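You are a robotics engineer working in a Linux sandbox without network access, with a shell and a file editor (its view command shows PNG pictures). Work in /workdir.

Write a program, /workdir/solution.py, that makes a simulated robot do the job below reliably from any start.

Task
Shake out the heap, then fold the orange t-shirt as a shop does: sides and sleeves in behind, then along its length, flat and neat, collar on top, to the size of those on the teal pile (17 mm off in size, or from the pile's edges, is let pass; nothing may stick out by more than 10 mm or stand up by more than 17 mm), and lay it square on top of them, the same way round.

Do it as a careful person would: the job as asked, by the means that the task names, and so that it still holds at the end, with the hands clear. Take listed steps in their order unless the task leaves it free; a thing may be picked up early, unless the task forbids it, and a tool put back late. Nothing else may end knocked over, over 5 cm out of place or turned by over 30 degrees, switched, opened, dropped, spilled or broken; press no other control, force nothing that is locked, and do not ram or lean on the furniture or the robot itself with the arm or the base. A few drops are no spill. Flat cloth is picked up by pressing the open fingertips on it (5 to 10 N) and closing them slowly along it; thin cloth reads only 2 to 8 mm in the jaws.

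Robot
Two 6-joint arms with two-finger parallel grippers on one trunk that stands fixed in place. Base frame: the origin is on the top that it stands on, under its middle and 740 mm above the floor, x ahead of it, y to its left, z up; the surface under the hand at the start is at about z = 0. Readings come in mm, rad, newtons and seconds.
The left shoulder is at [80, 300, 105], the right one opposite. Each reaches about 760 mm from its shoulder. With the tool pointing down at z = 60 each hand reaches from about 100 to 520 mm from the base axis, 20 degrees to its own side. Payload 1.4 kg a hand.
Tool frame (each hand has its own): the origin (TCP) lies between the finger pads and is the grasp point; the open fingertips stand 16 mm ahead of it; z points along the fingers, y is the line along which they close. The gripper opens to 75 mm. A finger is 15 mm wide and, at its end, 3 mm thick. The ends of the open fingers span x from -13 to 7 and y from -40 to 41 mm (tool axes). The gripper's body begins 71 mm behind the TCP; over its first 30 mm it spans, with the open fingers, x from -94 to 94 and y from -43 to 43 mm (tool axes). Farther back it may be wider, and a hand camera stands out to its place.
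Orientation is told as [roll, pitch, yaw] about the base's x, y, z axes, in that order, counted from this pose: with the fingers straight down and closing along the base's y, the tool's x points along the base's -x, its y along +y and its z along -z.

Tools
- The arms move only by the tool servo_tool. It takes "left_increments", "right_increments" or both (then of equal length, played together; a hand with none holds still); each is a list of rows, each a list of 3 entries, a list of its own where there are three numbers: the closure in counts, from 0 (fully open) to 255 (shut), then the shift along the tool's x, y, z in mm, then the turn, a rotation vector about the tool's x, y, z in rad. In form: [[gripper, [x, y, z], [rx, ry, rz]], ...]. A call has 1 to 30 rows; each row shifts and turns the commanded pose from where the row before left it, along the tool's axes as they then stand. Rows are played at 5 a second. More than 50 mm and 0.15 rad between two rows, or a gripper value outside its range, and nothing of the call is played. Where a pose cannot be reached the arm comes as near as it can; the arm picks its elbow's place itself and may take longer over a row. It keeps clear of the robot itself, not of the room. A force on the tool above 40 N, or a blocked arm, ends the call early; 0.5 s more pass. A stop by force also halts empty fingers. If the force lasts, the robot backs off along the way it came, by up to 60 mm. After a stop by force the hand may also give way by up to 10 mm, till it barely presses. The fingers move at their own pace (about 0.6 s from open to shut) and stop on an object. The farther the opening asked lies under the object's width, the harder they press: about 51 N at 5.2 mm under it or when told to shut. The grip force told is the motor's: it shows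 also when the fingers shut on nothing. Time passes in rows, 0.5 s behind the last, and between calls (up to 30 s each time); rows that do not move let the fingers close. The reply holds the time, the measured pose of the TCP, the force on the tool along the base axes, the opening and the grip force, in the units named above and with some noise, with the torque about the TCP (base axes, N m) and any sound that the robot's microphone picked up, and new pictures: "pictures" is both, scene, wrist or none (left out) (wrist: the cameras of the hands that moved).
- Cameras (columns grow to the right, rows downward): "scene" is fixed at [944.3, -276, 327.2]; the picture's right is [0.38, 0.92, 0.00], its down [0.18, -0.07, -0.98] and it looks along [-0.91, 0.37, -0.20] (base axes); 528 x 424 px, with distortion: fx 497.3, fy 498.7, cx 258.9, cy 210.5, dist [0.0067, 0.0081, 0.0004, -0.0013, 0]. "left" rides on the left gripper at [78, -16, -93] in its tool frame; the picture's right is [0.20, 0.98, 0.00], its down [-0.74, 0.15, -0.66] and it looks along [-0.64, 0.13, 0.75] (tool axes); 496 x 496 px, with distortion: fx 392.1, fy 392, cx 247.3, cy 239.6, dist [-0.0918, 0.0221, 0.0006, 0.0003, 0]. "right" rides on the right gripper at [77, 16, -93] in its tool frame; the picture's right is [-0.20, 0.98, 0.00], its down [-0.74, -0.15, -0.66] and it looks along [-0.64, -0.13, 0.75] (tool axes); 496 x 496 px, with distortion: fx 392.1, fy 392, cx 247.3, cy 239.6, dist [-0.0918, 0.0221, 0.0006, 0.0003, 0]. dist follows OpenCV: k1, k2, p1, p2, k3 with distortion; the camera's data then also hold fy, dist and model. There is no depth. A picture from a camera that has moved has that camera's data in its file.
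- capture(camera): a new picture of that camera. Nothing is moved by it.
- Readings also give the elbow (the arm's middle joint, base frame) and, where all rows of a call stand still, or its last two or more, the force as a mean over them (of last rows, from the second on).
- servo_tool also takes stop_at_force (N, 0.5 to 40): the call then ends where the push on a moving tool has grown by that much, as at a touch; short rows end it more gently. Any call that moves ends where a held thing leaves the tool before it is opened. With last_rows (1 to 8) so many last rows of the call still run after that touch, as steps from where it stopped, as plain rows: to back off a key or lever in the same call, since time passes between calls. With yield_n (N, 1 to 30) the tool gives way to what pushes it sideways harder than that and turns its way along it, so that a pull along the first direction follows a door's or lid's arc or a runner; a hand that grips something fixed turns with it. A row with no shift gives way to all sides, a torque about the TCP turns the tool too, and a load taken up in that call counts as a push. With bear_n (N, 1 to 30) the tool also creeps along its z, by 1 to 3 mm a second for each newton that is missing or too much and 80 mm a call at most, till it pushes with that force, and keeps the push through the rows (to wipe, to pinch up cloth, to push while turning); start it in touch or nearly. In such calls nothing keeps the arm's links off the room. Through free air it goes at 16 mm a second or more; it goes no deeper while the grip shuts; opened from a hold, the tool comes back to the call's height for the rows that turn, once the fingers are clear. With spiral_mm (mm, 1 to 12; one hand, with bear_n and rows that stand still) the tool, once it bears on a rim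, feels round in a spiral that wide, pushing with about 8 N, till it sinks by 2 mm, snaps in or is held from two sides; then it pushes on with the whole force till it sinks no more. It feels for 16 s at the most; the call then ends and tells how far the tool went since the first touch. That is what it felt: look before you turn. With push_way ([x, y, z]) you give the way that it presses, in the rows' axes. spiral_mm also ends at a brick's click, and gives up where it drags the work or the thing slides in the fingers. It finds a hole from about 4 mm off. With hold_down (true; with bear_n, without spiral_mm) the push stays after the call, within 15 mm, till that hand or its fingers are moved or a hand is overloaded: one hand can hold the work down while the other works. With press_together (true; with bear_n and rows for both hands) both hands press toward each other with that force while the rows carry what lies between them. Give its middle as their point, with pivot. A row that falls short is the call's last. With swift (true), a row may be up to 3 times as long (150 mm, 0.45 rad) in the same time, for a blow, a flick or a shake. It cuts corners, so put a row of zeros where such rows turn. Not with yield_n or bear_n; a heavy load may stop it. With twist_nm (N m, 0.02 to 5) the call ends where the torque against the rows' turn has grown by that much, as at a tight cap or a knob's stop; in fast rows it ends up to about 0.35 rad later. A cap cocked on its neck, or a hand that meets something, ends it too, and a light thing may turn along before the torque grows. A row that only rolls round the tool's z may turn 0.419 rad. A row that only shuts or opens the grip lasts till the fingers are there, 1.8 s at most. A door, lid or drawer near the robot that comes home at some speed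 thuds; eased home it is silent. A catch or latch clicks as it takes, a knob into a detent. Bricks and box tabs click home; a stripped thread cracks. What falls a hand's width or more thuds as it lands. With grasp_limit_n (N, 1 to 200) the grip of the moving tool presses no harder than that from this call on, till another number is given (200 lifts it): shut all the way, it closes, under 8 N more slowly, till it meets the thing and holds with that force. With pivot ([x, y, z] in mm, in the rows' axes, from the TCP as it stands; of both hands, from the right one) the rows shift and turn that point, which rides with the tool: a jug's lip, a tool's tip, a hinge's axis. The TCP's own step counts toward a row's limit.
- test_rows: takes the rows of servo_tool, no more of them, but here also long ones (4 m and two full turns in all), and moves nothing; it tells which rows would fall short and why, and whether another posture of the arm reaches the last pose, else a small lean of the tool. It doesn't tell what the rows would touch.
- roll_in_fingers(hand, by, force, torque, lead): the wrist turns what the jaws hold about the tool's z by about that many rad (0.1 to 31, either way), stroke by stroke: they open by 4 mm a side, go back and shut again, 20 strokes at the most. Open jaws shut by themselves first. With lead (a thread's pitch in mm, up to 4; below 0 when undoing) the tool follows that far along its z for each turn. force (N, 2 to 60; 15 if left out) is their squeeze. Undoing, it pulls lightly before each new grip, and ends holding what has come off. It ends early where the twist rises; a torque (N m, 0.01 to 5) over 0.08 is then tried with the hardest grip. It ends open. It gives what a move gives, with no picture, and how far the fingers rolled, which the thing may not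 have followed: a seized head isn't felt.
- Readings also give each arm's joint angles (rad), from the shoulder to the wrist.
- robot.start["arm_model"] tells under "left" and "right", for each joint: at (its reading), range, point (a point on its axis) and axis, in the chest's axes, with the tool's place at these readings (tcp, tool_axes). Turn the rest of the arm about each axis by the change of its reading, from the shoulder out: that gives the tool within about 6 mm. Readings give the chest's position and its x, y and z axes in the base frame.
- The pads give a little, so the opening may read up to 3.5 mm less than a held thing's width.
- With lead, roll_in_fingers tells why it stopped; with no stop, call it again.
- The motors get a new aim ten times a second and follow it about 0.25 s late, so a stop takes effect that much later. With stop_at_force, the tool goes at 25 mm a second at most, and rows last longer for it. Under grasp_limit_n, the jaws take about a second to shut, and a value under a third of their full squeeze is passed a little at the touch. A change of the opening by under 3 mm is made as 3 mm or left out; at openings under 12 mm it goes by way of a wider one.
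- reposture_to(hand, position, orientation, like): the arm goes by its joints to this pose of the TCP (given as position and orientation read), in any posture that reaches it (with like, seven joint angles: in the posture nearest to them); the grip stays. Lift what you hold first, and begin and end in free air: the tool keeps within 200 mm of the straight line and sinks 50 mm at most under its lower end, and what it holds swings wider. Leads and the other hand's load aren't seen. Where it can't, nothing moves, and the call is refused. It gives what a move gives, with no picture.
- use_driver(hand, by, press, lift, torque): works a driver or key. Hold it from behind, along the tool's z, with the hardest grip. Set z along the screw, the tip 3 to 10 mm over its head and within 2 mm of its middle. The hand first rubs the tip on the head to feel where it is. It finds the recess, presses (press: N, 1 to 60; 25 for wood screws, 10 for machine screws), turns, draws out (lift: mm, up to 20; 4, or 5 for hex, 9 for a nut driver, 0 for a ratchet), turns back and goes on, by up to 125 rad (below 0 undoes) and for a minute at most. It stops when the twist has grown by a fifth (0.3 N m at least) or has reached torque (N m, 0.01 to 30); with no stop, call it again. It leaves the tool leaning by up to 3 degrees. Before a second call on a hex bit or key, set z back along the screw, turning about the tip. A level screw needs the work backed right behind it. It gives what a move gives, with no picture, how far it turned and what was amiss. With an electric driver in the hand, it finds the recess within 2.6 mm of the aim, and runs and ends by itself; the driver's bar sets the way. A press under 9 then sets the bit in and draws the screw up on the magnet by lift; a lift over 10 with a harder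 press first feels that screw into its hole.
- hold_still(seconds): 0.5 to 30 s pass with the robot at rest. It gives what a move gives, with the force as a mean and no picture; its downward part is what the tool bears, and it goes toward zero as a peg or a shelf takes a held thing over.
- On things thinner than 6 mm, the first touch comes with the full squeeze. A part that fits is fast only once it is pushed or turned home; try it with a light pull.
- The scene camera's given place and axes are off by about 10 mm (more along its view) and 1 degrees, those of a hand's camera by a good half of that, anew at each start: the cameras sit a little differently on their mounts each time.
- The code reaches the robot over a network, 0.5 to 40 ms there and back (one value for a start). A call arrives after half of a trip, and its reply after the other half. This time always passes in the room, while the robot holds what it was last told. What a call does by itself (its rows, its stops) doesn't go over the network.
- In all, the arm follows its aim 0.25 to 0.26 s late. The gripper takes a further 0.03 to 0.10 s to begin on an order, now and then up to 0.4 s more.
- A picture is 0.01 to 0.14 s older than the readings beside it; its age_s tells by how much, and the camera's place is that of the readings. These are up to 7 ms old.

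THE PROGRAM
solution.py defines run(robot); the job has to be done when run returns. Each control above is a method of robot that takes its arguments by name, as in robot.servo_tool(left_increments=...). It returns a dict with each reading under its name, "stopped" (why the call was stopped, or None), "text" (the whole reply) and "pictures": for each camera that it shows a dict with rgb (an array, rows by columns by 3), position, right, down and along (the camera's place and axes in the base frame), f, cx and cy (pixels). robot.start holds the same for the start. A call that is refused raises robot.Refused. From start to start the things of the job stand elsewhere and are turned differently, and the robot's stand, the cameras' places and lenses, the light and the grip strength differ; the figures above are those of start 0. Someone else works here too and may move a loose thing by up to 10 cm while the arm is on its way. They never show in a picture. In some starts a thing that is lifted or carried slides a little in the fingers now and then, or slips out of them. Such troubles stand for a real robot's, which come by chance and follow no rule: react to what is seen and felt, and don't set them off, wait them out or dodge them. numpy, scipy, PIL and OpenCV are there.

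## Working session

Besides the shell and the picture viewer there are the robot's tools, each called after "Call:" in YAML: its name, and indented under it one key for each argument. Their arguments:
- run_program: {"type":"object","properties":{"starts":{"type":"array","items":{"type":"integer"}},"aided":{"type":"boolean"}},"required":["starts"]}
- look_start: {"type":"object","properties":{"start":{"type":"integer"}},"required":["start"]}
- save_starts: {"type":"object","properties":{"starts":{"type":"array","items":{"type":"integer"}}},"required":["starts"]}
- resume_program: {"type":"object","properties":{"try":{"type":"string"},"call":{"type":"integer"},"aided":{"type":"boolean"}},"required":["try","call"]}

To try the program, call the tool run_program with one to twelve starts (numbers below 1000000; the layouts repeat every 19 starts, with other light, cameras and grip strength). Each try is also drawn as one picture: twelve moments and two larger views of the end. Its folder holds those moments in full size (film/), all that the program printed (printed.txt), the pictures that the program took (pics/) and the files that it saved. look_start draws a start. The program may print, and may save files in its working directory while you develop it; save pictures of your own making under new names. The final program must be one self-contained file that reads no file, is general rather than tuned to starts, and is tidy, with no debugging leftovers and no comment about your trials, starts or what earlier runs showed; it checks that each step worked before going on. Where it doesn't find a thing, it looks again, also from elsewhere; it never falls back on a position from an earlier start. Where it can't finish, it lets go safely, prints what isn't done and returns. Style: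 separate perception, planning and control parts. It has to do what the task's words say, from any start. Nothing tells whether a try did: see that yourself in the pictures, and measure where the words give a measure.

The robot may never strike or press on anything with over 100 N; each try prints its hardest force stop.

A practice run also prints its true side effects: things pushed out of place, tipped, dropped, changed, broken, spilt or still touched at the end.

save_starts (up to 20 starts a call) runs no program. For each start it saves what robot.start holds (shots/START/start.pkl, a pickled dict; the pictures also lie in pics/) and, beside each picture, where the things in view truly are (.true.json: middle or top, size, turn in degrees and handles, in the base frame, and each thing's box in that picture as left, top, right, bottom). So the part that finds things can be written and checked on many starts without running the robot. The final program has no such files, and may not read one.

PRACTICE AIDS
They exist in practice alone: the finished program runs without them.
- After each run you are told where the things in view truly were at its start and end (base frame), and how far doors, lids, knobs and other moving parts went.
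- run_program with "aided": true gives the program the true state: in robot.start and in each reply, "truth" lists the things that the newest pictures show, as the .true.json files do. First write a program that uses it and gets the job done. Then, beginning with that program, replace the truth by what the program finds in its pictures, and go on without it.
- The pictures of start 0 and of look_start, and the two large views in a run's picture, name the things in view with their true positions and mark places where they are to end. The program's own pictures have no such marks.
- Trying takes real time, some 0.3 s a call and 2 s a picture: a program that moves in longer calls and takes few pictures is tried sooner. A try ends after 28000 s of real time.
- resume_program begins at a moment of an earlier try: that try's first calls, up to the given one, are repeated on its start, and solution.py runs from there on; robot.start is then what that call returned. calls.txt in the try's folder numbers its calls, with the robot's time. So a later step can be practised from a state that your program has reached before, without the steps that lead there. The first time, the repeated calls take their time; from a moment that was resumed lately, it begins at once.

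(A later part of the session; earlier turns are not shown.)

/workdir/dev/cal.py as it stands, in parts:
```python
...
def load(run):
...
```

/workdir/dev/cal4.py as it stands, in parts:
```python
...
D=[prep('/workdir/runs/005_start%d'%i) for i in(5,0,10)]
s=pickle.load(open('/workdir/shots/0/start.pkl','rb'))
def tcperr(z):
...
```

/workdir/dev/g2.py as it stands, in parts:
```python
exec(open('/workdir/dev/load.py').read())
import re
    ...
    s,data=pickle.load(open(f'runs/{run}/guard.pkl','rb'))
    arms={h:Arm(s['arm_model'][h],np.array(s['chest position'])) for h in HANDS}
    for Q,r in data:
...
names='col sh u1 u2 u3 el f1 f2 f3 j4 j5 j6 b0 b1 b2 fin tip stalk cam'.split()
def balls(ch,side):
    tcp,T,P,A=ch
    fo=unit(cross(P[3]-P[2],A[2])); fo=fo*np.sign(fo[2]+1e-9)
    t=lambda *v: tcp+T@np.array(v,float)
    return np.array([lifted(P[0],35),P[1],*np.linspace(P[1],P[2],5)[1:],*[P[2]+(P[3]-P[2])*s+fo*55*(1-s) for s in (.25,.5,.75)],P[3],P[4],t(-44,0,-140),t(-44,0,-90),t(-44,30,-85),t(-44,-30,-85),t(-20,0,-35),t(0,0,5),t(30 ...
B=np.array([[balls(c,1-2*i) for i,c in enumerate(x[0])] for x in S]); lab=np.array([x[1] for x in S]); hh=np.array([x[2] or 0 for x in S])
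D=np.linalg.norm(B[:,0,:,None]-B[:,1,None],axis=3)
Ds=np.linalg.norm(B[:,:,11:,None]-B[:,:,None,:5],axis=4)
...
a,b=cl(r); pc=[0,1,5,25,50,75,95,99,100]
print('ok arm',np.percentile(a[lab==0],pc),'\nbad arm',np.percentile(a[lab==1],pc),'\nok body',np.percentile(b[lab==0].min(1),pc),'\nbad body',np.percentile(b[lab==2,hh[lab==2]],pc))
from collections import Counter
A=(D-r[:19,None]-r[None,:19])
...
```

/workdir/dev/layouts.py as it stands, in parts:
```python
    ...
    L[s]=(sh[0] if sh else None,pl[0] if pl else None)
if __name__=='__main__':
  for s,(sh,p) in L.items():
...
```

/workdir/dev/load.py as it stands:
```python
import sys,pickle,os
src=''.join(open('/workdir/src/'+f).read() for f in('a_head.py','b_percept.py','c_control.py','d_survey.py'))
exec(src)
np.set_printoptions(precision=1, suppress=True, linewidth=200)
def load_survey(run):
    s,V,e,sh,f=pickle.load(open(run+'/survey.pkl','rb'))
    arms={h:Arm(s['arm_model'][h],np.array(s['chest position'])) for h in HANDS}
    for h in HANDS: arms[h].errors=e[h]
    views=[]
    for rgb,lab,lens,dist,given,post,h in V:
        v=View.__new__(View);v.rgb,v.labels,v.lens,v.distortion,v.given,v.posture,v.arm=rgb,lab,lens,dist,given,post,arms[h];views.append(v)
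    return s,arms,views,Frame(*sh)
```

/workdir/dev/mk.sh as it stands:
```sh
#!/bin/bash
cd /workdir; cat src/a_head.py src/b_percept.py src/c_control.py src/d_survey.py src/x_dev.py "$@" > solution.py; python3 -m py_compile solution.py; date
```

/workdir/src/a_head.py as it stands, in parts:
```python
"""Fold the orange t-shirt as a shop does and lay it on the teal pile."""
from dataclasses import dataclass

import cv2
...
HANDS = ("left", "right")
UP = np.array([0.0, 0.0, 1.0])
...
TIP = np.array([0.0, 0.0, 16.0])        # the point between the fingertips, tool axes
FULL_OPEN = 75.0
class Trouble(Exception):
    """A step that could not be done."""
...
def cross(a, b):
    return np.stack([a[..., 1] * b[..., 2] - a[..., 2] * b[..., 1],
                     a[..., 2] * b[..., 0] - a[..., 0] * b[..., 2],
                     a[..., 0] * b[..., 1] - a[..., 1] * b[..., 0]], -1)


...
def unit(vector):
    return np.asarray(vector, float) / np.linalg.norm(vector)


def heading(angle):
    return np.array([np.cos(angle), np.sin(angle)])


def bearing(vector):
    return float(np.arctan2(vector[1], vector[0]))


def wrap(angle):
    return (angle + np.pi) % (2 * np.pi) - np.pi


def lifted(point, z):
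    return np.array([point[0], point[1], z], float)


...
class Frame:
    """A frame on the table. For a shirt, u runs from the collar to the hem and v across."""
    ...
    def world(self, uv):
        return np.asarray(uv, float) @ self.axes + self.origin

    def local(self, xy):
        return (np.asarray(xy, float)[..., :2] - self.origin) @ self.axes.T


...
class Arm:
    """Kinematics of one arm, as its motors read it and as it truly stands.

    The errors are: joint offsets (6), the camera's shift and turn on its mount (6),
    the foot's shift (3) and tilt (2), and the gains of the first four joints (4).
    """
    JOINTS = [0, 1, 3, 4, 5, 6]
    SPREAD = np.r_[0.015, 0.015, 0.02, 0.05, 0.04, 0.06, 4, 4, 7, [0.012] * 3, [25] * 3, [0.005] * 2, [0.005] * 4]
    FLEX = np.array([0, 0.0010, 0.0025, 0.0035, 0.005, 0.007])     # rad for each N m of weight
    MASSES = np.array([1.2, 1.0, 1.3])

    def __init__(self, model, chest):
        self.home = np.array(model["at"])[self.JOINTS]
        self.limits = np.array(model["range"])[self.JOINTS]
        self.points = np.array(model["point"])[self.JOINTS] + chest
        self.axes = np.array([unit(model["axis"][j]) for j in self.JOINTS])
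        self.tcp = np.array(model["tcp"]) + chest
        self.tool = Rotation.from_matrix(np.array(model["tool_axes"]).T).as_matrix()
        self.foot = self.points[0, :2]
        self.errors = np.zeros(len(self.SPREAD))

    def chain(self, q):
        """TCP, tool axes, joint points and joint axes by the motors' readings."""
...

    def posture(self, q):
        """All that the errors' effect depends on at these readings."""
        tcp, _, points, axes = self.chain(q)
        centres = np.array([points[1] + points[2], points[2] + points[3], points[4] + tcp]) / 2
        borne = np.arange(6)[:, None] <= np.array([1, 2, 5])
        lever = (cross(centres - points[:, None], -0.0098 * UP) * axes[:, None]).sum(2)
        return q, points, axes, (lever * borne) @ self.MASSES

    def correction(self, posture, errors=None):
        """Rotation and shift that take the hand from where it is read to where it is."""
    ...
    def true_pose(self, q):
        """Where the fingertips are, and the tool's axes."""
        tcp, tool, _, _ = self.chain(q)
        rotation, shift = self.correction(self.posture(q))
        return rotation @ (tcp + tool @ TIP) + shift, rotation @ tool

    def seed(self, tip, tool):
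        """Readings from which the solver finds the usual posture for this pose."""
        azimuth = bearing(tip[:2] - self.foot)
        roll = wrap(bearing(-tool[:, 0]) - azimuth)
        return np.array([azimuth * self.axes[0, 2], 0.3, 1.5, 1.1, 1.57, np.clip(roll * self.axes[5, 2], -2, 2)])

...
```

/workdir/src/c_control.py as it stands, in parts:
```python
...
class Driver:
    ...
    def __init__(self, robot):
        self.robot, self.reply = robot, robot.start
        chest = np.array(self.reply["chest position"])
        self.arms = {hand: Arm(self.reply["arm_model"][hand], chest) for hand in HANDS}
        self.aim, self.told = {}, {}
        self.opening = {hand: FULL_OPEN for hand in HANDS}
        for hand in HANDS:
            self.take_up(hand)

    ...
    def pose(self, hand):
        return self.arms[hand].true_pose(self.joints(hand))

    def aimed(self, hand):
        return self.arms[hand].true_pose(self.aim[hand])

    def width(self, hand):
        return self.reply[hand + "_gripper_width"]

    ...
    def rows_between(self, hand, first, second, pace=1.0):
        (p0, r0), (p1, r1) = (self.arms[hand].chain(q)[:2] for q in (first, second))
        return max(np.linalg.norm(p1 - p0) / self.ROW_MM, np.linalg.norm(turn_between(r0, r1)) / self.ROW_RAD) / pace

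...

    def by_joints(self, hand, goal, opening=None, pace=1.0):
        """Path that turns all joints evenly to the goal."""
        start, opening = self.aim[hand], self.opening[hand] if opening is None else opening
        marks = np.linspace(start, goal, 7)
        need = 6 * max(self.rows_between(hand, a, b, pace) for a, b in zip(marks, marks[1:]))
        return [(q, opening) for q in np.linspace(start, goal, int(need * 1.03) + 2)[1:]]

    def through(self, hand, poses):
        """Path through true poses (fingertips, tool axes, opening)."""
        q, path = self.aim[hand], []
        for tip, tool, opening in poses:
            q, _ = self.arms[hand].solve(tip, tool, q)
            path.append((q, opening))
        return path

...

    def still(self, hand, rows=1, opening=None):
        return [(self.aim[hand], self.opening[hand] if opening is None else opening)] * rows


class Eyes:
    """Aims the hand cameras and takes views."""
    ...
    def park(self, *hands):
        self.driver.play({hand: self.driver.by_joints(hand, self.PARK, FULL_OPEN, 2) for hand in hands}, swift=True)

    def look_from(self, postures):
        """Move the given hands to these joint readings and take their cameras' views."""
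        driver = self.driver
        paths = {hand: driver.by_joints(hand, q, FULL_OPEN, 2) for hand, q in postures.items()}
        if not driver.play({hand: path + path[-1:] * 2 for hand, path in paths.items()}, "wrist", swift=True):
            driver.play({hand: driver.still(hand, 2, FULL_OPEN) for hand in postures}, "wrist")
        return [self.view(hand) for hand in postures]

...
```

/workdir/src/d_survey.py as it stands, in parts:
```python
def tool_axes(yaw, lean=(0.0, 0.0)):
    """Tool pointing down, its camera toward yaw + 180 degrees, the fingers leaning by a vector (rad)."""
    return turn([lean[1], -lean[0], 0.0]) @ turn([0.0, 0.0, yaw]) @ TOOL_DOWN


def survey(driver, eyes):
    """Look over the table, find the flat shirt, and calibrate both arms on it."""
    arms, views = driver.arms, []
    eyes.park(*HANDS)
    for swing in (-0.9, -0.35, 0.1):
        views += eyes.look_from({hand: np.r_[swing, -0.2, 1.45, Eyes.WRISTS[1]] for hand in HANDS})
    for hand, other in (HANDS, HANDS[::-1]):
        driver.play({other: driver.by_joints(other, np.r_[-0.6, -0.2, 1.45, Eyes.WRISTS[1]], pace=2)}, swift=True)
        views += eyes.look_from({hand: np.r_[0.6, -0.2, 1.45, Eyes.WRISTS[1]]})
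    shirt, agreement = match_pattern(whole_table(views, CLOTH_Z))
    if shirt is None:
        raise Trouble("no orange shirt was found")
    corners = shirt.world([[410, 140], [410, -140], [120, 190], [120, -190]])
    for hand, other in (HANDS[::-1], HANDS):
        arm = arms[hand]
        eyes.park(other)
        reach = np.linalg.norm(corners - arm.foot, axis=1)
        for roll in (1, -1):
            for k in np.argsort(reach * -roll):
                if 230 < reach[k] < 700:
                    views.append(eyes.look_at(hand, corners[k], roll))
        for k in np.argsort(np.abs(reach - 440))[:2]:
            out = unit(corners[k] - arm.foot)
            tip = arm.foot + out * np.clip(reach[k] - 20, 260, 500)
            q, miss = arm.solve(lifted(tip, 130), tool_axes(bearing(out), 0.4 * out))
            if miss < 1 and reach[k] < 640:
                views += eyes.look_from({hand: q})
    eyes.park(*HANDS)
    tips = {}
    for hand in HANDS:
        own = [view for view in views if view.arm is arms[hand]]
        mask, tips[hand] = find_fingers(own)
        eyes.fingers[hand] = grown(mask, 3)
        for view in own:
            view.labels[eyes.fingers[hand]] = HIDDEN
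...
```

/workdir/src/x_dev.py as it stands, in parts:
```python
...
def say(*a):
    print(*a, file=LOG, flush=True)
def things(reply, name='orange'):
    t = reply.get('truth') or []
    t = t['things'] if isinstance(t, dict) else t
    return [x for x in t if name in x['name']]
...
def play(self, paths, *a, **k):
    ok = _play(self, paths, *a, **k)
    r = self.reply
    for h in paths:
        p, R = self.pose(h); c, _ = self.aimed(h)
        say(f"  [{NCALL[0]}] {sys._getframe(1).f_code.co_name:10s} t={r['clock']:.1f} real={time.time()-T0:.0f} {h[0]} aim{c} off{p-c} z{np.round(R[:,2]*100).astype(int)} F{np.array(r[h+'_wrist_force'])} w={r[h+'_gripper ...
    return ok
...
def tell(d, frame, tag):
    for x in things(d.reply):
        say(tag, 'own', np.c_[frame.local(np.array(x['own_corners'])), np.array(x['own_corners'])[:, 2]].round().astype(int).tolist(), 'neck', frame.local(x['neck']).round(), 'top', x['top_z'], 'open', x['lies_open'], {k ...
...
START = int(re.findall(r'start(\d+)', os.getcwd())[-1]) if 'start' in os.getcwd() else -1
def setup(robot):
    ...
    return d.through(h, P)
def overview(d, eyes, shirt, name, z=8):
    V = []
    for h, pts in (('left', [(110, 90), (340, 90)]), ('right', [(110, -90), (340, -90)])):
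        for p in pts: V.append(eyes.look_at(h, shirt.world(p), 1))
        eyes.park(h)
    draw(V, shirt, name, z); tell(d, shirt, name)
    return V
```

```bash
cd /workdir; cat > dev/g3.py <<'E'
src=open('/workdir/dev/g2.py').read()
exec(open('/workdir/dev/load.py').read())
import re
g=open('/workdir/dev/g2.py').read(); exec(g[g.index("names="):g.index("B=np.array")])
r0=np.array([50,50,40,40,40,50,40,40,40,45,45,45,45,35,35,30,15,15,25.])
s,data=pickle.load(open(f'runs/009_start2/guard.pkl','rb'))
arms={h:Arm(s['arm_model'][h],np.array(s['chest position'])) for h in HANDS}
for n,(Q,r) in enumerate(data[:75]):
    if n%3==2 or 'body' in r['text']: continue
    f={m[1]:[int(x) for x in m[2].split(',')] for m in re.finditer(r'(left|right) hand would fall short: row ([^(]*)\(row',r['text'])}
    o=[]
    for j in range(6,30):
        A,B=[balls(arms[x].chain(Q[x][j]),1-2*i) for i,x in enumerate(HANDS)]
        c=(np.linalg.norm(A[:,None]-B,axis=2)-r0[:,None]-r0)
        o.append('%d%s'%(c.min(),''.join(h[0] for h in f if j+1 in f[h])))
    print(n%3,' '.join(o),[names[i] for i in np.unravel_index(c.argmin(),c.shape)])
E
python3 dev/g3.py
```

```text
0 155 155 143 132 120 108 97 85 74 63 51 40 29 19 9 0 -9 -16 -21 -23 -21 -16 -15 -14 ['stalk', 'cam']
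1 193 193 184 175 167 158 150 143 136 130 124 119 115 112 110 108 107 103 94 85 76 68 60 52 ['b2', 'el']
0 234 234 223 212 200 189 178 167 156 145 135 124 114 104 94 85 75 67 55 44 32 21 9 -2 ['b2', 'b0']
1 120 120 110 101 91 82 74 66 59 52 46 39 33 27 23 20 18 17 18 20l 15l 12 11 7 ['j4', 'f2']
0 229 229 217 206 194 182 171 160 148 137 126 115 104 93 83 73 63 53 44 36 29 23 18 15 ['b2', 'tip']
1 285 285 281 276 272 267 258 248 238 229 219 210 200 191 181 172 162 153 143 134 125 115 106 97 ['u1', 'j5']
0 199 199 192 186 180 174 168 163 159 155 148 138 128 119 110 101 93 85 77 69 60 51 43 34 ['j5', 'f3']
1 127 127 118 110 101 94 86 80 74 69 64 61 59 57 57 58 56 56 57 58 61 65 65 56 ['u2', 'cam']
0 271 271 259 247 235 224 212 200 189 177 165 154 142 131 119 108 96 85 74 64 53 43 34 26 ['tip', 'tip']
1 205 205 195 185 175 165 155 146 137 128 120 112 104 98 91 86 81 78 75 73 72 72 70 69 ['j5', 'cam']
0 167 167 155 144 132 121 110 99 88 77 66 56 46 36 27 18 10 4 0 -2 -12l -21 -26 -26 ['b2', 'stalk']
1 120 120 114 109 104 99 95 91 86 81 78 74 70 67 64 58 52 48 44 42 40 34r 24r 14 ['el', 'j5']
1 115 115 120 114 106 98 91 84 77 68 60 52 44 37 30 24 18 10l 2l -4 -10 -15 -19 -21 ['j5', 'u2']
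0 229 229 218 206 194 182 170 159 147 135 123 112 100 88 76 65 53 42 30 19 8 -2 -13 -22 ['b1', 'cam']
1 199 199 190 180 171 161 152 144 134 125 116 107 98 90 83 76 68 61 54 49 43 38 31 26 ['f3', 'j5']
0 92 92 80 68 56 43 31 19 8 -3 -14 -24 -34 -42 -48 -51 -61 -72 -79 -75 -65 -60 -57 -48 ['b0', 'fin']
1 95 95 84 73 63 53 44 36 28 22 17 9 0 -10 -19 -27 -33 -37 -38 -38 -47 -53 -56 -53 ['f3', 'j5']
0 230 230 219 208 197 186 175 165 154 144 134 123 112 101 91 80 70 60 50 40 30 20 11 1 ['tip', 'tip']
1 110 110 98 87 76 65 54 43 33 23 14 6 0 -4 -5 -4 -1 4 11 11 11 13 15 15 ['j5', 'f3']
0 87 87 77 67 57 47 38 28 18 9 1 -5 -11 -17 -21 -24 -24 -27 -33 -38 -41 -44 -49 -50 ['f2', 'f3']
1 78 78 75 72 66 57 49 42 36 32 29 29 20 11 3 -4 -12 -18 -26 -36 -46 -55 -63 -68 ['u3', 'j5']
0 195 195 184 173 162 150 139 128 118 107 96 86 76 65 55 45 35 25 16 8 1 -4 -7 -15 ['j6', 'cam']
1 59 59 51 44 37 28 18 8 0 -9 -16 -22 -26 -28 -28 -25 -23 -23 -27 -37 -45 -52 -55 -54 ['j4', 'f2']
0 175 175 172 167 155 144 132 120 108 96 85 73 61 49 38 26 14 3 -8 -19 -31 -41 -47 -45 ['cam', 'b0']
1 93 93 88 82 78 74 71 67 63 59 55 46 37 29 21r 13r 6 0 -9 -18 -28 -36 -43 -49 ['u3', 'j5']
0 99 99 88 76 65 54 43 33 23 13 4 -5 -15 -24 -32 -38 -42 -44 -51 -60 -66 -68 -64 -56 ['j4', 'j4']
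1 268 268 261 253 246 239 232 226 220 214 209 201 194 187 179 169 160 150 141 132 123 114 105 97 ['j5', 'el']
0 147 147 136 124 113 101 90 79 68 57 47 37 27 19 11 6 3 4 7 6 5l 6 -4 -14 ['b0', 'tip']
1 199 199 189 179 169 160 151 142 134 126 119 110 101 93 85 77 70 64 57 49 41 34 28 23 ['f2', 'j5']
0 236 236 224 212 200 188 176 164 152 141 129 117 105 93 82 70 58 46 35 23 12 0 -9 -20 ['cam', 'cam']
1 208 208 197 187 177 168 159 150 142 135 128 122 116 112 108 105 102 101 100 100 101 103 106 109 ['b2', 'j5']
0 115 115 104 93 82 71 60 50 40 31 22 14 7 1 -1 -2 -2 -8 -10 -10 -6 0 0 -6 ['b1', 'b2']
1 -32lr -32lr -37 -40 -39 -36 -37 -41 -41 -38 -33 -40 -49 -57 -61 -60 -54 -52 -58 -60 -56 -49 -40 -38 ['f1', 'f3']
0 74 74 61 49 36 23 11 -1 -13 -25 -37 -48 -58 -65 -66 -61 -63 -65 -61 -56 -61 -60 -53 -49 ['b1', 'b2']
1 100 100 93 88 83 78 75 73 69 59 49 40 31 23 16 11 7 6 8 9 2 -2 -11 -21 ['j5', 'u3']
0 189 189 178 166 154 143 131 120 109 97 86 75 64 53 42 32 21 11 1 -7 -16 -27 -38 -47 ['b2', 'fin']
1 93 93 84 75 67 60 53 48 43 40 38 37 38 40 43 48 53 56 54 49 44 41 38 36 ['j4', 'f3']
0 150 150 137 125 112 100 87 75 63 51 39 27 15 4 -6l -17 -27 -36 -43 -49 -58 -63 -66 -63 ['j5', 'j6']
1 0lr 0 -3 -8 -12 -14 -23 -31 -38 -42 -43 -41 -37 -30 -25 -23 -20 -17 -20 -22 -21 -20 -24 -26 ['j4', 'f2']
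0 250 250 239 228 217 206 195 185 174 163 152 140 129 117 106 95 83 73 61 50 38 26 14 2 ['tip', 'tip']
1 172 172 163 153 144 135 126 118 110 103 96 90 85 80 77 74 72 68 58 47 36 26 15l 5l ['j5', 'el']
0 151 151 140 128 116 105 93 81 70 58 47 35 24 13 2 -7r -17 -28 -40 -51 -61 -61 -61 -65 ['b1', 'b0']
1 153 153 143 134 125 117 109 101 93 85 78 71 64 59 54 49 42 36 31 24 15 7 1 -4 ['f3', 'j5']
0 184 184 172 161 149 137 125 113 101 90 78 66 54 43 31 20 8 -2 -12 -22 -31 -36 -36 -39 ['cam', 'b0']
1 104 104 94 84 74 63 51 39 27 16l 4l -5 -16 -25 -32 -39 -49 -56 -60 -58 -53 -45 -35 -40 ['j4', 'j4']
0 213 213 202 190 178 167 155 144 133 121 110 99 88 78 67 57 47 36 26 15 5 -4 -13 -22 ['b0', 'b2']
1 177 177 166 155 143 131 118 106 94 82 70 58 46 34 22 10 -1 -13 -24 -36 -47 -58 -66 -67 ['j4', 'b2']
0 132 132 120 107 95 83 71 59 47 35 24l 13 2 -8 -17 -26 -33 -39 -45 -56 -65 -71 -70 -63 ['j6', 'j5']
1 179 179 169 160 152 143 136 128 122 116 111 106 103 100 98 97 96 97 99 101 104 108 113 116 ['el', 'j5']
```

```bash
cd /workdir; cat > dev/g4.py <<'E'
g=open('/workdir/dev/g2.py').read(); exec(g[:g.index("D=np.linalg")])
r0=np.array([50,50,40,40,40,50,40,40,40,45,45,45,45,35,35,30,15,15,25.])
foot=np.array([[60,300],[60,-300.]])
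own=np.concatenate([B[:,:,:5],np.broadcast_to(np.array([[[60,f[1]+dy,0] for dy in (-70,70)] for f in foot]),(len(B),2,2,3))],2)
Ds=np.linalg.norm(B[:,:,10:,None]-own[:,:,None],axis=4)-r0[10:,None]
keep=lab!=1
def cl(p):
    Dp=np.linalg.norm(B[:,:,2:,:2]-p[8:10]-B[:,:,2:,2:]*p[10:12]/1000,axis=3)-r0[2:]-p[7]
    return np.concatenate([(Ds-p[:7]).reshape(len(B),2,-1),Dp],2)
p0=np.array([70,50,40,40,40,30,30,40,0,0,0,0.])
def loss(p):
    b=cl(p).min(2); sp=lambda x:np.log1p(np.logaddexp(0,x/4))
    return sp(-b[lab==0]).sum()+4*sp(b[lab==2,hh[lab==2]]).sum()+(((p-p0)/30)**2).sum()
p=minimize(loss,p0,method='Powell').x; print(p.round())
c=cl(p); b=c.min(2); pc=[0,1,5,25,50,75,95,99,100]
print('ok body',np.percentile(b[lab==0].min(1),pc),'\nbad body',np.percentile(b[lab==2,hh[lab==2]],pc))
from collections import Counter
nm=[a+'-'+o for a in names[10:] for o in 'col sh u1 u2 u3 pl1 pl2'.split()]+[a+'-pole' for a in names[2:]]
G={}
for i in np.nonzero(lab==2)[0]: G.setdefault(nm[c[i,hh[i]].argmin()],[]).append(int(b[i,hh[i]]))
for k,v in G.items(): print(k,sorted(v))
E
python3 dev/g4.py
```

```text
4088 [3734  138  216]
[ 65.  54.  34.  33.  40.  62.  30.  30.  14.  -3. -84.  38.]
ok body [-49.7 -18.6  -4.1  34.7  86.5 129.7 184.8 211.7 233.6] 
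bad body [-65.9 -51.5 -38.5 -19.4  -9.4   0.6  15.6  27.7  34.8]
cam-sh [-43, -36, -35, -32, -28, -27, -27, -25, -24, -22, -22, -22, -21, -21, -21, -21, -20, -20, -19, -19, -19, -19, -18, -18, -18, -18, -17, -17, -17, -17, -16, -16, -16, -15, -14, -14, -14, -14, -13, -13, -12, -12, -11, -11, -11, -10, -10, -10, -10, -10, -9, -9, -9, -8, -8, -8, -7, -7, -6, -6, -6, -5, -5, -4, -3, -2, -1, -1, -1, 3, 3, 4, 6, 8, 10]
b2-sh [-25, -22, -16, -15, -14, -10, -5, -3, -2, 0, 2, 4, 7, 7, 9, 11, 11, 12, 13, 13, 14, 17]
fin-sh [1, 15, 15]
j5-pole [-65, -63, -51, -44, -31, -30, -28, -24, -23, -14, -12, -12, -11, -10, -10, -9, -8, -5, -4, -3, -3, -2, 0, 12, 12]
b1-pole [-22, -7, -3, -1, 3, 15, 17, 25]
cam-col [-18, -13, -10, -7, -3, 12]
cam-u1 [-28, -9, -8, -3, 7]
cam-pl1 [-14, -10, -6, -4, 1]
cam-pole [-50, -45, -40, -37, -35, -28, -20, -8, -6, -5, 4]
tip-sh [4]
b2-pole [-40, -29, -16, -9, -3, -3, 0, 7, 10, 15, 21]
tip-pole [0, 18, 34]
b1-sh [-23, -11, -9, -3, -2, -1, 0, 3, 5, 9, 10, 11, 12, 16, 28, 28]
stalk-sh [-27, -25, -22, -18, -15, -7, 2]
j6-pole [3, 4]
f3-pole [-28]
b0-pole [-30, -25, -1]
tip-pl1 [-6, 4]
j6-sh [-29, -28, -26, -24, -14, -4, 12]
j4-pole [-48, -45, 1]
```

```bash
cd /workdir; python3 - <<'E'
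s=open('src/a_head.py').read()
i=s.index("    def seed(self, tip, tool):")
s=s[:i]+'''    def seed(self, tip, roll):
        """Readings from which the solver finds the usual posture for this place."""
        return np.array([bearing(tip[:2] - self.foot) * self.axes[0, 2], 0.3, 1.7, 0.9, 1.57, roll])
'''
s=s.replace('''        self.limits = np.array(model["range"])[self.JOINTS]
''','''        self.limits = np.array(model["range"])[self.JOINTS]
        self.limits[1, 0] = -0.7            # the elbow stays off what is behind the robot
''')
open('src/a_head.py','w').write(s)
E
cat > src/b2_plan.py <<'E'


# ---------------------------------------------------------------- planning: postures

TOOL_X, TOOL_Y, TOOL_Z = np.eye(3)


@dataclass
class Goal:
    """A place for the fingertips, and wishes: (tool axis, way it should point, weight in mm per rad)."""
    tip: np.ndarray
    wishes: list
    opening: float = 0.0


class Body:
    """An arm at given readings as a set of balls, with how the joints move them."""
    HAND = np.array([[-44, 0, -140], [-44, 0, -90], [-60, 22, -85], [-60, -22, -85], [-20, 0, -35],
                     [30, 0, -110], [78, 0, -93], [0, 0, 5]], float)
    RADII = np.array([45, 45, 65, 54, 36, 36, 40, 50, 40, 40, 40, 45, 45, 45, 45, 35, 35, 22, 15, 30, 12.0])
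    MOVED = np.arange(6) < np.array([0, 0, 0, 1, 2, 2, 2, 2, 3, 3, 3, 3, 4] + [6] * 8)[:, None]
    BASE, WRIST = slice(0, 7), slice(12, None)

    def __init__(self, arm, q):
        tcp, tool, points, axes = chain = arm.chain(q)
        rotation, shift = arm.correction(arm.posture(q, chain))
        self.tip, self.tool = rotation @ (tcp + tool @ TIP) + shift, rotation @ tool
        foot, forearm = lifted(arm.foot, 0), points[3] - points[2]
        share = np.array([[0.25], [0.5], [0.75], [1.0]])
        self.balls = np.vstack([foot + [[0, -70, 0], [0, 70, 0], [0, 0, 35]], points[1],
                                points[1] + share * (points[2] - points[1]),
                                points[2] + share * forearm + (1 - share) * 55 * unit(cross(forearm, axes[2])),
                                points[4], tcp + self.HAND @ tool.T])
        self.heights = self.balls @ rotation[2] + shift[2]
        self.motion = cross(axes, self.balls[:, None] - points) * self.MOVED[..., None]
        self.tip_motion, self.axes = cross(axes, self.tip - points), axes


class Postures:
    """Finds joint readings that meet goals and keep clear of the robot, the table and the pile."""
    POLE = np.array([[14 - 0.084 * z, 0, z, 30] for z in range(0, 560, 40)])
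    ARM_GAP, BODY_GAP, TABLE_GAP, JOINT_GAP = 38.0, 18.0, 6.0, 0.1

    def __init__(self, arms):
        self.arms, self.obstacles = arms, np.zeros((0, 4))

    def terms(self, q, bodies, goals):
        """Weighted misfits and their slopes by both arms' joints; the hard ones and the soft ones."""
        hard, soft = [], []

        def add(kind, misfit, weight, **slopes_by_hand):
            slope = np.zeros((len(misfit), 12))
            for name, block in slopes_by_hand.items():
                slope[:, 6 * HANDS.index(name):][:, :6] = block
            kind.append(weight * np.c_[misfit, slope])

        def too_near(first, radii, second, gap):
            offset = first[:, None] - second[:, :3]
            distance = np.linalg.norm(offset, axis=2)
            short = distance - radii[:, None] - second[:, 3] - gap
            i, j = np.nonzero(short < 0)
            return i, j, short[i, j], (offset[i, j] / distance[i, j, None])[:, None]

        for hand, goal in goals.items():
            body, limits = bodies[hand], self.arms[hand].limits
            add(hard, body.tip - goal.tip, 5, **{hand: body.tip_motion.T})
            for axis, way, weight in goal.wishes:
                now = body.tool @ axis
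                add(soft, now - way, weight, **{hand: cross(body.axes, now).T})
            over = q[hand] - np.clip(q[hand], limits[:, 0] + self.JOINT_GAP, limits[:, 1] - self.JOINT_GAP)
            add(hard, over, 1500, **{hand: np.diag(over != 0)})
            balls, radii, motion = (part[Body.WRIST] for part in (body.balls, Body.RADII, body.motion))
            i, j, short, way = too_near(balls, radii, np.c_[body.balls, Body.RADII][Body.BASE], self.BODY_GAP)
            add(hard, short, 3, **{hand: ((motion[i] - body.motion[j]) * way).sum(2)})
            i, _, short, way = too_near(body.balls[4:], Body.RADII[4:], self.POLE, self.BODY_GAP)
            add(hard, short, 3, **{hand: (body.motion[4:][i] * way).sum(2)})
            i, _, short, way = too_near(balls[:-1], radii[:-1], self.obstacles, self.TABLE_GAP)
            add(hard, short, 3, **{hand: (motion[i] * way).sum(2)})
            short = (body.heights - Body.RADII)[Body.WRIST][:-1] - self.TABLE_GAP
            add(hard, short[short < 0], 3, **{hand: motion[:-1][short < 0, :, 2]})
        if len(bodies) == 2:
            left, right = bodies["left"], bodies["right"]
            i, j, short, way = too_near(left.balls, Body.RADII, np.c_[right.balls, Body.RADII], self.ARM_GAP)
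            add(hard, short, 3, left=(left.motion[i] * way).sum(2), right=-(right.motion[j] * way).sum(2))
        return np.vstack(hard), np.vstack([np.zeros((0, 13))] + soft)

    def solve(self, goals, start, rounds=25, stay=6.0):
        """Readings near the start that meet the goals, how far they miss (about mm), and the wishes' cost.

        Hands that have a start but no goal stand still and are kept clear of.
        """
        q = {hand: np.array(angles, float) for hand, angles in start.items()}
        free = np.repeat([hand in goals for hand in HANDS], 6)
        bodies = {hand: Body(self.arms[hand], q[hand]) for hand in q}
        best, damping = None, 400.0
        for _ in range(rounds):
            hard, soft = self.terms(q, bodies, goals)
            drift = stay * np.concatenate([q[hand] - start[hand] for hand in HANDS if hand in goals])
            cost = hard[:, 0] @ hard[:, 0] + soft[:, 0] @ soft[:, 0] + drift @ drift
            if best is None or cost < best[0]:
                settled = best is not None and best[0] - cost < 0.01 * cost + 0.02
                best, damping = (cost, q, hard, soft, drift), damping / 3
                if settled:
                    break
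            else:
                damping = damping * 6 + 300
            _, q, hard, soft, drift = best
            terms = np.vstack([hard, soft])
            slope = terms[:, 1:][:, free]
            change = np.zeros(12)
            change[free] = -np.linalg.solve(slope.T @ slope + (damping + stay ** 2) * np.eye(free.sum()),
                                            slope.T @ terms[:, 0] + stay * drift)
            change *= min(1.0, 0.35 / max(np.abs(change).max(), 1e-9))
            q = {hand: angles + change[6 * HANDS.index(hand):][:6] for hand, angles in q.items()}
            bodies = {hand: Body(self.arms[hand], q[hand]) if hand in goals else bodies[hand] for hand in q}
        _, q, hard, soft, _ = best
        return q, np.linalg.norm(hard[:, 0]) / 3, np.linalg.norm(soft[:, 0])

    def follow(self, courses, start):
        """Paths along the hands' lists of goals, with the worst miss and the worst cost on the way."""
        paths, q, miss, cost = {hand: [] for hand in courses}, start, 0.0, 0.0
        for goals in zip(*courses.values()):
            q, this_miss, this_cost = self.solve(dict(zip(courses, goals)), q)
            miss, cost = max(miss, this_miss), max(cost, this_cost)
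            for hand, goal in zip(courses, goals):
                paths[hand].append((q[hand], goal.opening))
        return paths, miss, cost
E
python3 - <<'E'
s=open('/workdir/src/a_head.py').read()
s=s.replace('''    def posture(self, q):
        """All that the errors' effect depends on at these readings."""
        tcp, _, points, axes = self.chain(q)''','''    def posture(self, q, chain=None):
        """All that the errors' effect depends on at these readings."""
        tcp, _, points, axes = chain or self.chain(q)''')
s=s.replace('''        tcp, tool, _, _ = self.chain(q)
        rotation, shift = self.correction(self.posture(q))''','''        tcp, tool, _, _ = chain = self.chain(q)
        rotation, shift = self.correction(self.posture(q, chain))''')
open('/workdir/src/a_head.py','w').write(s)
E
sed -i 's#src/b_percept.py src/c_control.py#src/b_percept.py src/b2_plan.py src/c_control.py#' dev/mk.sh
sed -i "s#'b_percept.py','c_control.py'#'b_percept.py','b2_plan.py','c_control.py'#" dev/load.py
cat > dev/p1.py <<'E'
exec(open('/workdir/dev/load.py').read())
import time,itertools
s=pickle.load(open('shots/0/start.pkl','rb'))
arms={h:Arm(s['arm_model'][h],np.array(s['chest position'])) for h in HANDS}
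P=Postures(arms)
def plan(shirt,sg,sleeve_hand,verbose=False):
    hem_hand=HANDS[1-HANDS.index(sleeve_hand)]
    G={sleeve_hand:(np.array([131,239.])-20*np.array([.54,.84]),np.array([.54,.84])),hem_hand:(np.array([415,146.]),np.array([0,1.]))}
    best=[]
    for signs in itertools.product((1,-1),repeat=2):
        goals={};q={}
        for (h,(p,n)),sn in zip(G.items(),signs):
            out=lifted((n*[1,sg])@shirt.axes,0); tip=lifted(shirt.world(p*[1,sg]),2)
            goals[h]=Goal(tip,[(TOOL_Y,sn*out,150),(TOOL_Z,-UP,20)])
            roll=wrap(bearing(sn*out)-np.pi/2-bearing(tip[:2]-arms[h].foot))
            q[h]=arms[h].seed(tip,np.clip(roll*arms[h].axes[5,2],-1.9,1.9))
        q,m0,c0=P.solve(goals,q,stay=1)
        if m0>3 or c0>45: best.append((m0+c0+1000,m0,c0,signs));continue
        C={}
        for h,(p,n) in G.items():
            T=arms[h].true_pose(q[h])[1]; ax=lifted(shirt.axes[0],0); dd=p[1]-94.5
            C[h]=[Goal(lifted(shirt.world([p[0],sg*(94.5+dd*np.cos(t)+8*t/np.pi)]),2+12*t/np.pi+.75*dd*np.sin(t)),[(T.T@ax,ax,40),(TOOL_Z,-UP,10)]) for t in np.linspace(0,np.pi,7)[1:]]
        paths,m,c=P.follow(C,q)
        best.append((10*m+c+c0,m0,c0,signs,m,c,[np.round(arms[h].true_pose(x)[1][:,2],2).tolist() for h in G for x in (q[h],paths[h][-1][0])]))
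    return min(best,key=lambda b:b[0])
if __name__=='__main__':
  for x0,y0,a in [(90,50,-12),(90,20,-5),(74,0,2),(85,-32,2),(94,-74,0),(99,-95,3),(131,-165,3)]:
    for sg in (1,-1):
        t=time.time(); b=plan(Frame(np.array([x0,y0]),np.radians(a)),sg,HANDS[(1-sg)//2])
        print(x0,y0,a,sg,[round(x,1) if isinstance(x,float) else x for x in b],round(time.time()-t,2))
E
python3 dev/p1.py
```

```text
90 50 -12 1 [np.float64(35.3), np.float64(1.7), np.float64(20.7), (1, 1), np.float64(0.5), np.float64(9.4), [[-0.04, 0.04, -1.0], [-0.13, -0.47, -0.87], [0.65, -0.04, -0.76], [0.54, -0.22, -0.81]]] 0.27
90 50 -12 -1 [np.float64(1029.9), np.float64(3.4), np.float64(26.5), (-1, -1)] 0.08
90 20 -5 1 [np.float64(46.0), np.float64(1.7), np.float64(20.3), (1, 1), np.float64(1.5), np.float64(10.3), [[-0.07, 0.05, -1.0], [-0.1, -0.59, -0.8], [0.65, 0.04, -0.76], [0.56, -0.16, -0.81]]] 0.12
90 20 -5 -1 [np.float64(1033.0), np.float64(3.8), np.float64(29.2), (-1, -1)] 0.08
74 0 2 1 [np.float64(1041.4), np.float64(8.9), np.float64(32.4), (1, 1)] 0.09
74 0 2 -1 [np.float64(30.7), np.float64(2.7), np.float64(18.1), (-1, -1), np.float64(0.2), np.float64(10.5), [[-0.21, -0.14, -0.97], [-0.2, 0.61, -0.77], [0.58, -0.06, -0.81], [0.47, 0.12, -0.87]]] 0.13
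85 -32 2 1 [np.float64(26.6), np.float64(0.2), np.float64(13.7), (1, 1), np.float64(0.2), np.float64(11.1), [[-0.16, 0.1, -0.98], [-0.1, -0.59, -0.8], [0.62, 0.03, -0.79], [0.53, -0.06, -0.85]]] 0.14
85 -32 2 -1 [np.float64(47.3), np.float64(2.5), np.float64(30.6), (-1, -1), np.float64(0.5), np.float64(11.9), [[-0.2, -0.13, -0.97], [-0.14, 0.57, -0.81], [0.64, -0.15, -0.75], [0.51, 0.02, -0.86]]] 0.12
94 -74 0 1 [np.float64(22.0), np.float64(0.1), np.float64(10.2), (1, 1), np.float64(0.2), np.float64(9.5), [[-0.0, 0.0, -1.0], [-0.0, -0.53, -0.85], [0.49, 0.01, -0.87], [0.45, -0.1, -0.89]]] 0.14
94 -74 0 -1 [np.float64(1068.4), np.float64(9.0), np.float64(59.4), (-1, -1)] 0.06
99 -95 3 1 [np.float64(27.6), np.float64(0.1), np.float64(9.8), (1, 1), np.float64(0.6), np.float64(11.9), [[-0.0, 0.0, -1.0], [0.05, -0.69, -0.72], [0.47, 0.03, -0.88], [0.41, -0.14, -0.9]]] 0.13
99 -95 3 -1 [np.float64(1076.3), np.float64(9.7), np.float64(66.5), (-1, -1)] 0.06
131 -165 3 1 [np.float64(16.6), np.float64(0.0), np.float64(8.3), (1, 1), np.float64(0.1), np.float64(7.7), [[-0.0, 0.0, -1.0], [0.03, -0.53, -0.84], [0.4, 0.03, -0.91], [0.38, 0.17, -0.91]]] 0.12
131 -165 3 -1 [np.float64(1151.8), np.float64(19.8), np.float64(132.0), (1, 1)] 0.08
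```

```bash
cd /workdir; cat >> src/b2_plan.py <<'E'

    def transit(self, ends, start, lowest):
        """Paths through free air to the end readings: evenly by the joints, bent round what is in the way."""
        paths, miss, q = {hand: [] for hand in ends}, 0.0, dict(start)
        count = int(max(np.abs(ends[hand] - start[hand]).max() for hand in ends) / 0.25) + 1
        for left in range(count, 1, -1):
            q.update({hand: q[hand] + (ends[hand] - q[hand]) / left for hand in ends})
            tips = {hand: self.arms[hand].true_pose(q[hand])[0] for hand in ends}
            goals = {hand: Goal(lifted(tip, max(tip[2], lowest)), [], firm=(0.1, 0.1, 5.0 * (tip[2] < lowest) + 0.1))
                     for hand, tip in tips.items()}
            q, this_miss, _ = self.solve(goals, q, stay=40.0)
            miss = max(miss, this_miss)
            for hand in ends:
                paths[hand].append(q[hand])
        return {hand: paths[hand] + [ends[hand]] for hand in ends}, miss


@dataclass
class Grip:
    """A pinch at an edge: where the inner finger lands, and which way from it the outer one does."""
    point: np.ndarray
    outward: np.ndarray
    opening: float = 36.0
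    z: float = 2.0

    def middle(self, share_open=1.0):
        return lifted(self.point + self.outward * self.opening * share_open / 2, self.z)


@dataclass
class Waypoint:
    """Where held cloth is to be, how far it has swung about the vertical, and how the fingers should point."""
    tip: np.ndarray
    swing: float = 0.0
    pointing: tuple = (0.0, 0.0, -1.0)


def carrying(tool, line, course):
    """Goals that take cloth along a course. The line of its fold, as it lay when gripped, stays level."""
    held = tool.T @ lifted(line, 0)
    return [Goal(w.tip, [(held, lifted(heading(bearing(line) + w.swing), 0), 40), (TOOL_Z, unit(w.pointing), 10)])
            for w in course]


def plan_grips(postures, grips, line, courses, others):
    """The best readings for these grips, from which the courses can be followed; None if there are none."""
    best = np.inf, None
    for signs in itertools.product((1, -1), repeat=len(grips)):
        goals, q = {}, dict(others)
        for (hand, grip), sign in zip(grips.items(), signs):
            arm, across = postures.arms[hand], sign * grip.outward
            roll = wrap(bearing(across) - np.pi / 2 - bearing(grip.point - arm.foot)) * arm.axes[5, 2]
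            goals[hand] = Goal(grip.middle(0.5), [(TOOL_Y, lifted(across, 0), 150), (TOOL_Z, -UP, 20)])
            q[hand] = arm.seed(grip.point, roll)
        if any(abs(q[hand][5]) > 2.5 for hand in grips):
            continue
        q, miss, cost = postures.solve(goals, q, stay=1.0)
        tools = {hand: postures.arms[hand].true_pose(q[hand])[1] for hand in grips}
        total = 10 * miss + cost + 300 * max(abs(tool[2, 1]) for tool in tools.values())
        if total < min(best[0], 200):
            _, miss, cost = postures.follow({hand: carrying(tools[hand], line, courses[hand]) for hand in grips}, q)
            total += 10 * miss + cost
            if total < best[0]:
                best = total, {hand: q[hand] for hand in grips}
    return best
E
python3 - <<'E'
s=open('/workdir/src/b2_plan.py').read()
s=s.replace('''    opening: float = 0.0


class Body''','''    opening: float = 0.0
    firm: tuple = (5.0, 5.0, 5.0)


class Body''')
s=s.replace("add(hard, body.tip - goal.tip, 5, **{hand: body.tip_motion.T})","add(hard, body.tip - goal.tip, np.c_[list(goal.firm)], **{hand: body.tip_motion.T})")
open('/workdir/src/b2_plan.py','w').write(s)
s=open('/workdir/src/a_head.py').read()
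s=s.replace("from dataclasses import dataclass\n","import itertools\nfrom dataclasses import dataclass\n")
s=s.replace("return np.array([bearing(tip[:2] - self.foot) * self.axes[0, 2], 0.3, 1.7, 0.9, 1.57, roll])","return np.array([bearing(tip[:2] - self.foot) * self.axes[0, 2], 0.3, 1.7, 0.9, 1.57, np.clip(roll, -3, 3)])")
s=s.replace('''    def seed(self''','''    def pressing(self, q, newtons):
        """Readings to ask for so that the soft joints, held at q, push the fingertips down with this force."""
        tcp, tool, points, axes = self.chain(q)
        return q + cross(axes, tcp + tool @ TIP - points) @ (-newtons * UP) / 1000 / self.STIFFNESS

    def seed(self''')
s=s.replace('''    MASSES = np.array([1.2, 1.0, 1.3])
''','''    MASSES = np.array([1.2, 1.0, 1.3])
    STIFFNESS = np.array([80.0, 80, 80, 10, 10, 10])               # N m for each rad
''')
open('/workdir/src/a_head.py','w').write(s)
s=open('/workdir/src/c_control.py').read()
i,j=s.index("    def through(self"),s.index("    def still(self")
s=s[:i]+'''    def travel(self, ends, openings=None, lowest=75.0, pictures="none"):
        """Take empty hands through free air to these readings."""
        routes, _ = self.postures.transit(ends, self.aim, lowest)
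        count = len(next(iter(routes.values())))
        paths, last = {hand: [] for hand in ends}, dict(self.aim)
        for k in range(count):
            rows = int(max(self.rows_between(hand, last[hand], routes[hand][k], 2) for hand in ends)) + 1
            for hand in ends:
                opening = (openings or self.opening)[hand]
                paths[hand] += [(q, opening) for q in np.linspace(last[hand], routes[hand][k], rows + 1)[1:]]
                last[hand] = routes[hand][k]
        return self.play({hand: path + path[-1:] * (1 if pictures == "none" else 2) for hand, path in paths.items()},
                         pictures, swift=True)

    def follow(self, courses, pictures="none", **options):
        """Take the hands along lists of goals."""
        paths, miss, _ = self.postures.follow(courses, self.aim)
        return self.play(paths, pictures, **options) and miss < 8

    def straight(self, hand, tip, rows, opening=None):
        """Goals along a straight line, with the tool as it stands."""
        start, tool = self.aimed(hand)
        wishes = [(TOOL_Y, tool[:, 1], 100), (TOOL_Z, tool[:, 2], 30)]
        return [Goal(place, wishes, self.opening[hand] if opening is None else opening)
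                for place in np.linspace(start, tip, rows + 1)[1:]]

'''+s[j:]
i,j=s.index("    def by_joints(self"),s.index("    def travel(self")
s=s[:i]+s[j:]
s=s.replace("        self.aim, self.told = {}, {}\n","        self.postures, self.aim, self.told = Postures(self.arms), {}, {}\n")
s=s.replace("self.driver.play({hand: self.driver.by_joints(hand, self.PARK, FULL_OPEN, 2) for hand in hands}, swift=True)","self.driver.travel({hand: self.PARK for hand in hands}, dict.fromkeys(hands, FULL_OPEN))")
s=s.replace('''        paths = {hand: driver.by_joints(hand, q, FULL_OPEN, 2) for hand, q in postures.items()}
        if not driver.play({hand: path + path[-1:] * 2 for hand, path in paths.items()}, "wrist", swift=True):
''','''        if not driver.travel(postures, dict.fromkeys(postures, FULL_OPEN), pictures="wrist"):
''')
open('/workdir/src/c_control.py','w').write(s)
s=open('/workdir/src/d_survey.py').read()
s=s.replace("driver.play({other: driver.by_joints(other, np.r_[-0.6, -0.2, 1.45, Eyes.WRISTS[1]], pace=2)}, swift=True)","driver.travel({other: np.r_[-0.6, -0.2, 1.45, Eyes.WRISTS[1]]})")
s=s.replace('''            q, miss = arm.solve(lifted(tip, 130), tool_axes(bearing(out), 0.4 * out))
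            if miss < 1 and reach[k] < 640:
                views += eyes.look_from({hand: q})''','''            goal = Goal(lifted(tip, 130), [(TOOL_Y, cross(UP, lifted(out, 0)), 50), (TOOL_Z, unit(lifted(0.42 * out, -1)), 50)])
            q, miss, _ = driver.postures.solve({hand: goal}, {hand: arm.seed(tip, 0.0)}, stay=1.0)
            if miss < 2 and reach[k] < 640:
                views += eyes.look_from(q)''')
i,j=s.index("def tool_axes"),s.index("def survey")
s=s[:i]+s[j:]
open('/workdir/src/d_survey.py','w').write(s)
s=open('/workdir/src/x_dev.py').read()
i,j=s.index("STIFF = "),s.index("def overview")
s=s[:i]+s[j:]
s=s.replace("sys._getframe(1).f_code.co_name:10s","sys._getframe(1).f_code.co_name + '<' + sys._getframe(2).f_code.co_name:18s")
open('/workdir/src/x_dev.py','w').write(s)
E
cat > dev/prim.py <<'E'
def pinch(d, grips, q, force=5., rows=6):
    P = d.postures
    tools = {h: d.arms[h].true_pose(q[h])[1] for h in grips}
    wishes = {h: [(TOOL_Y, unit(tools[h][:, 1] * [1, 1, 0]), 200), (TOOL_Z, tools[h][:, 2], 30)] for h in grips}
    above, _, _ = P.solve({h: Goal(g.middle() + 55 * UP, wishes[h]) for h, g in grips.items()}, {**d.aim, **q})
    ok = d.travel({h: above[h] for h in grips}, {h: g.opening for h, g in grips.items()})
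    ok &= d.follow({h: [Goal(g.middle() + z * UP, wishes[h], g.opening) for z in (35, 14)] for h, g in grips.items()})
    fix = {h: 0.7 * (g.middle() - d.pose(h)[0]) * [1, 1, 0] for h, g in grips.items()}
    shares = np.r_[1, np.linspace(1, 0, rows + 1)[1:], 0]
    paths, miss, _ = P.follow({h: [Goal(g.middle(s) + fix[h], wishes[h], g.opening * s) for s in shares] for h, g in grips.items()}, d.aim)
    press = {h: [(d.arms[h].pressing(x, force), w) for x, w in paths[h]] for h in grips}
    ok &= d.play({h: paths[h][:1] + press[h][:1] * 2 for h in grips}, 'wrist')
    landed = {}
    for h, g in grips.items():
        tip, tool = d.pose(h)
        landed[h] = tip[:2] - g.outward * d.width(h) / 2
        say('   landed', h, landed[h] - g.point, 'tipz', round(tip[2], 1), 'level', round(tool[2, 1], 3))
    ok &= d.play({h: press[h][1:] for h in grips}, 'wrist')
    shift = {h: d.pose(h)[0][:2] - landed[h] for h in grips}
    say('   shift', shift, 'miss', miss, ok)
    return landed, shift
def release(d, hands, away=None, pictures='both', opening=28.):
    d.play({h: d.still(h, 2, opening) for h in hands})
    d.follow({h: d.straight(h, d.aimed(h)[0] - 25 * d.aimed(h)[1][:, 2] + 40 * UP + (0 if away is None else lifted(away, 0)), 3) for h in hands}, pictures)
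LINE = 94.5
def side_grips(sg, at=0.42, margin=20, hem_u=412):
    n = np.array([.54, .84]); cuff = np.array([97, 261.]) + at * np.array([89, -57.])
    return {'sleeve': ((cuff - margin * n) * [1, sg], n * [1, sg]), 'hem': (np.array([hem_u, sg * (166.5 - margin)]), np.array([0., sg])),
            'mid': (np.array([280, sg * (166.5 - margin)]), np.array([0., sg]))}
def side_course(frame, uv, sg, hk, n, z1=14, excess=10, point=0.0):
    dd = abs(uv[1]) - LINE
    return [Waypoint(lifted(frame.world([uv[0], sg * (LINE + dd * np.cos(t) + excess * t / np.pi)]), 4 + (z1 - 4) * t / np.pi + hk * dd * np.sin(t)), 0., lifted(point * t / np.pi * sg * frame.axes[1], -1)) for t in np.linspace(0, np.pi, n + 1)[1:]]
def side(d, eyes, shirt, sg, jobs, name, hk=0.75, drag=None, look=True, point=0.0, z1=14, **kw):
    G = side_grips(sg, **kw)
    grips = {h: Grip(shirt.world(G[k][0]), G[k][1] @ shirt.axes) for h, k in jobs.items()}
    goal = drag or shirt
    def courses(uv, start, n):
        out = {}
        for h in jobs:
            c = []
            if drag:
                m = max(2, int(np.linalg.norm(drag.world(uv[h]) - start[h]) / 20) if n > 6 else 2) if not out else m
                c = [Waypoint(lifted(p, 8)) for p in np.linspace(start[h], drag.world(uv[h]), m + 1)]
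            out[h] = c + side_course(goal if drag else Frame(shirt.origin + start[h] - shirt.world(uv[h]), shirt.angle), uv[h], sg, hk, n, point=point, z1=z1)
        return out
    cost, q = plan_grips(d.postures, grips, shirt.axes[0], courses({h: G[k][0] for h, k in jobs.items()}, {h: g.point for h, g in grips.items()}, 5), d.aim)
    say(name, 'plan cost', cost)
    if q is None: raise Trouble('no plan')
    landed, shift = pinch(d, grips, q); tell(d, shirt, name + ' pinched')
    C = courses({h: shirt.local(landed[h]) for h in jobs}, {h: d.pose(h)[0][:2] for h in jobs}, 14)
    C = {h: carrying(d.pose(h)[1], shirt.axes[0], C[h]) for h in jobs}
    if drag: d.follow({h: c[:-14] for h, c in C.items()}, 'both'); tell(d, goal, name + ' dragged')
    d.follow({h: c[-14:-7] for h, c in C.items()}, 'both'); tell(d, goal, name + ' top')
    d.follow({h: c[-7:] for h, c in C.items()}, 'both'); tell(d, goal, name + ' over')
    release(d, list(jobs))
    eyes.park(*jobs)
    if look: overview(d, eyes, goal, name)
    return goal
def true_frame(d, sg):
    # frame from the unfolded side's true corners
    x = things(d.robot.capture(camera='scene')) or things(d.reply)
    o = np.array(x[0]['own_corners'])[:, :2]; hem = o[0 if sg > 0 else 1]; neck = np.array(x[0]['neck'][:2])
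    return Frame(neck, bearing(hem - neck) - sg * np.arctan2(166.5, 434.5))
E
cat > dev/e6.py <<'E'
def run(robot):
    d, eyes, shirt = setup(robot)
    L, R = {'left': 'sleeve', 'right': 'hem'}, {'right': 'sleeve', 'left': 'hem'}
    if START == 2:
        side(d, eyes, shirt, 1, L, 'm1')
        side(d, eyes, true_frame(d, -1), -1, R, 'm2')
    if START == 6:
        side(d, eyes, shirt, 1, L, 'm1', drag=Frame(np.array([95., 0]), -0.03), hk=0.85, at=0.3)
        side(d, eyes, true_frame(d, -1), -1, R, 'm2', hk=0.6, at=0.3, margin=15)
    if START == 1:
        side(d, eyes, shirt, 1, {'left': 'hem'}, 'm1', point=0.6)
        side(d, eyes, true_frame(d, -1), 1, {'left': 'sleeve'}, 'm2')
    if START == 14:
        side(d, eyes, shirt, 1, {'left': 'sleeve'}, 'm1', point=0.6, at=0.6, hk=0.9)
E
dev/mk.sh dev/prim.py dev/e6.py
```

```text
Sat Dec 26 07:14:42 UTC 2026
```

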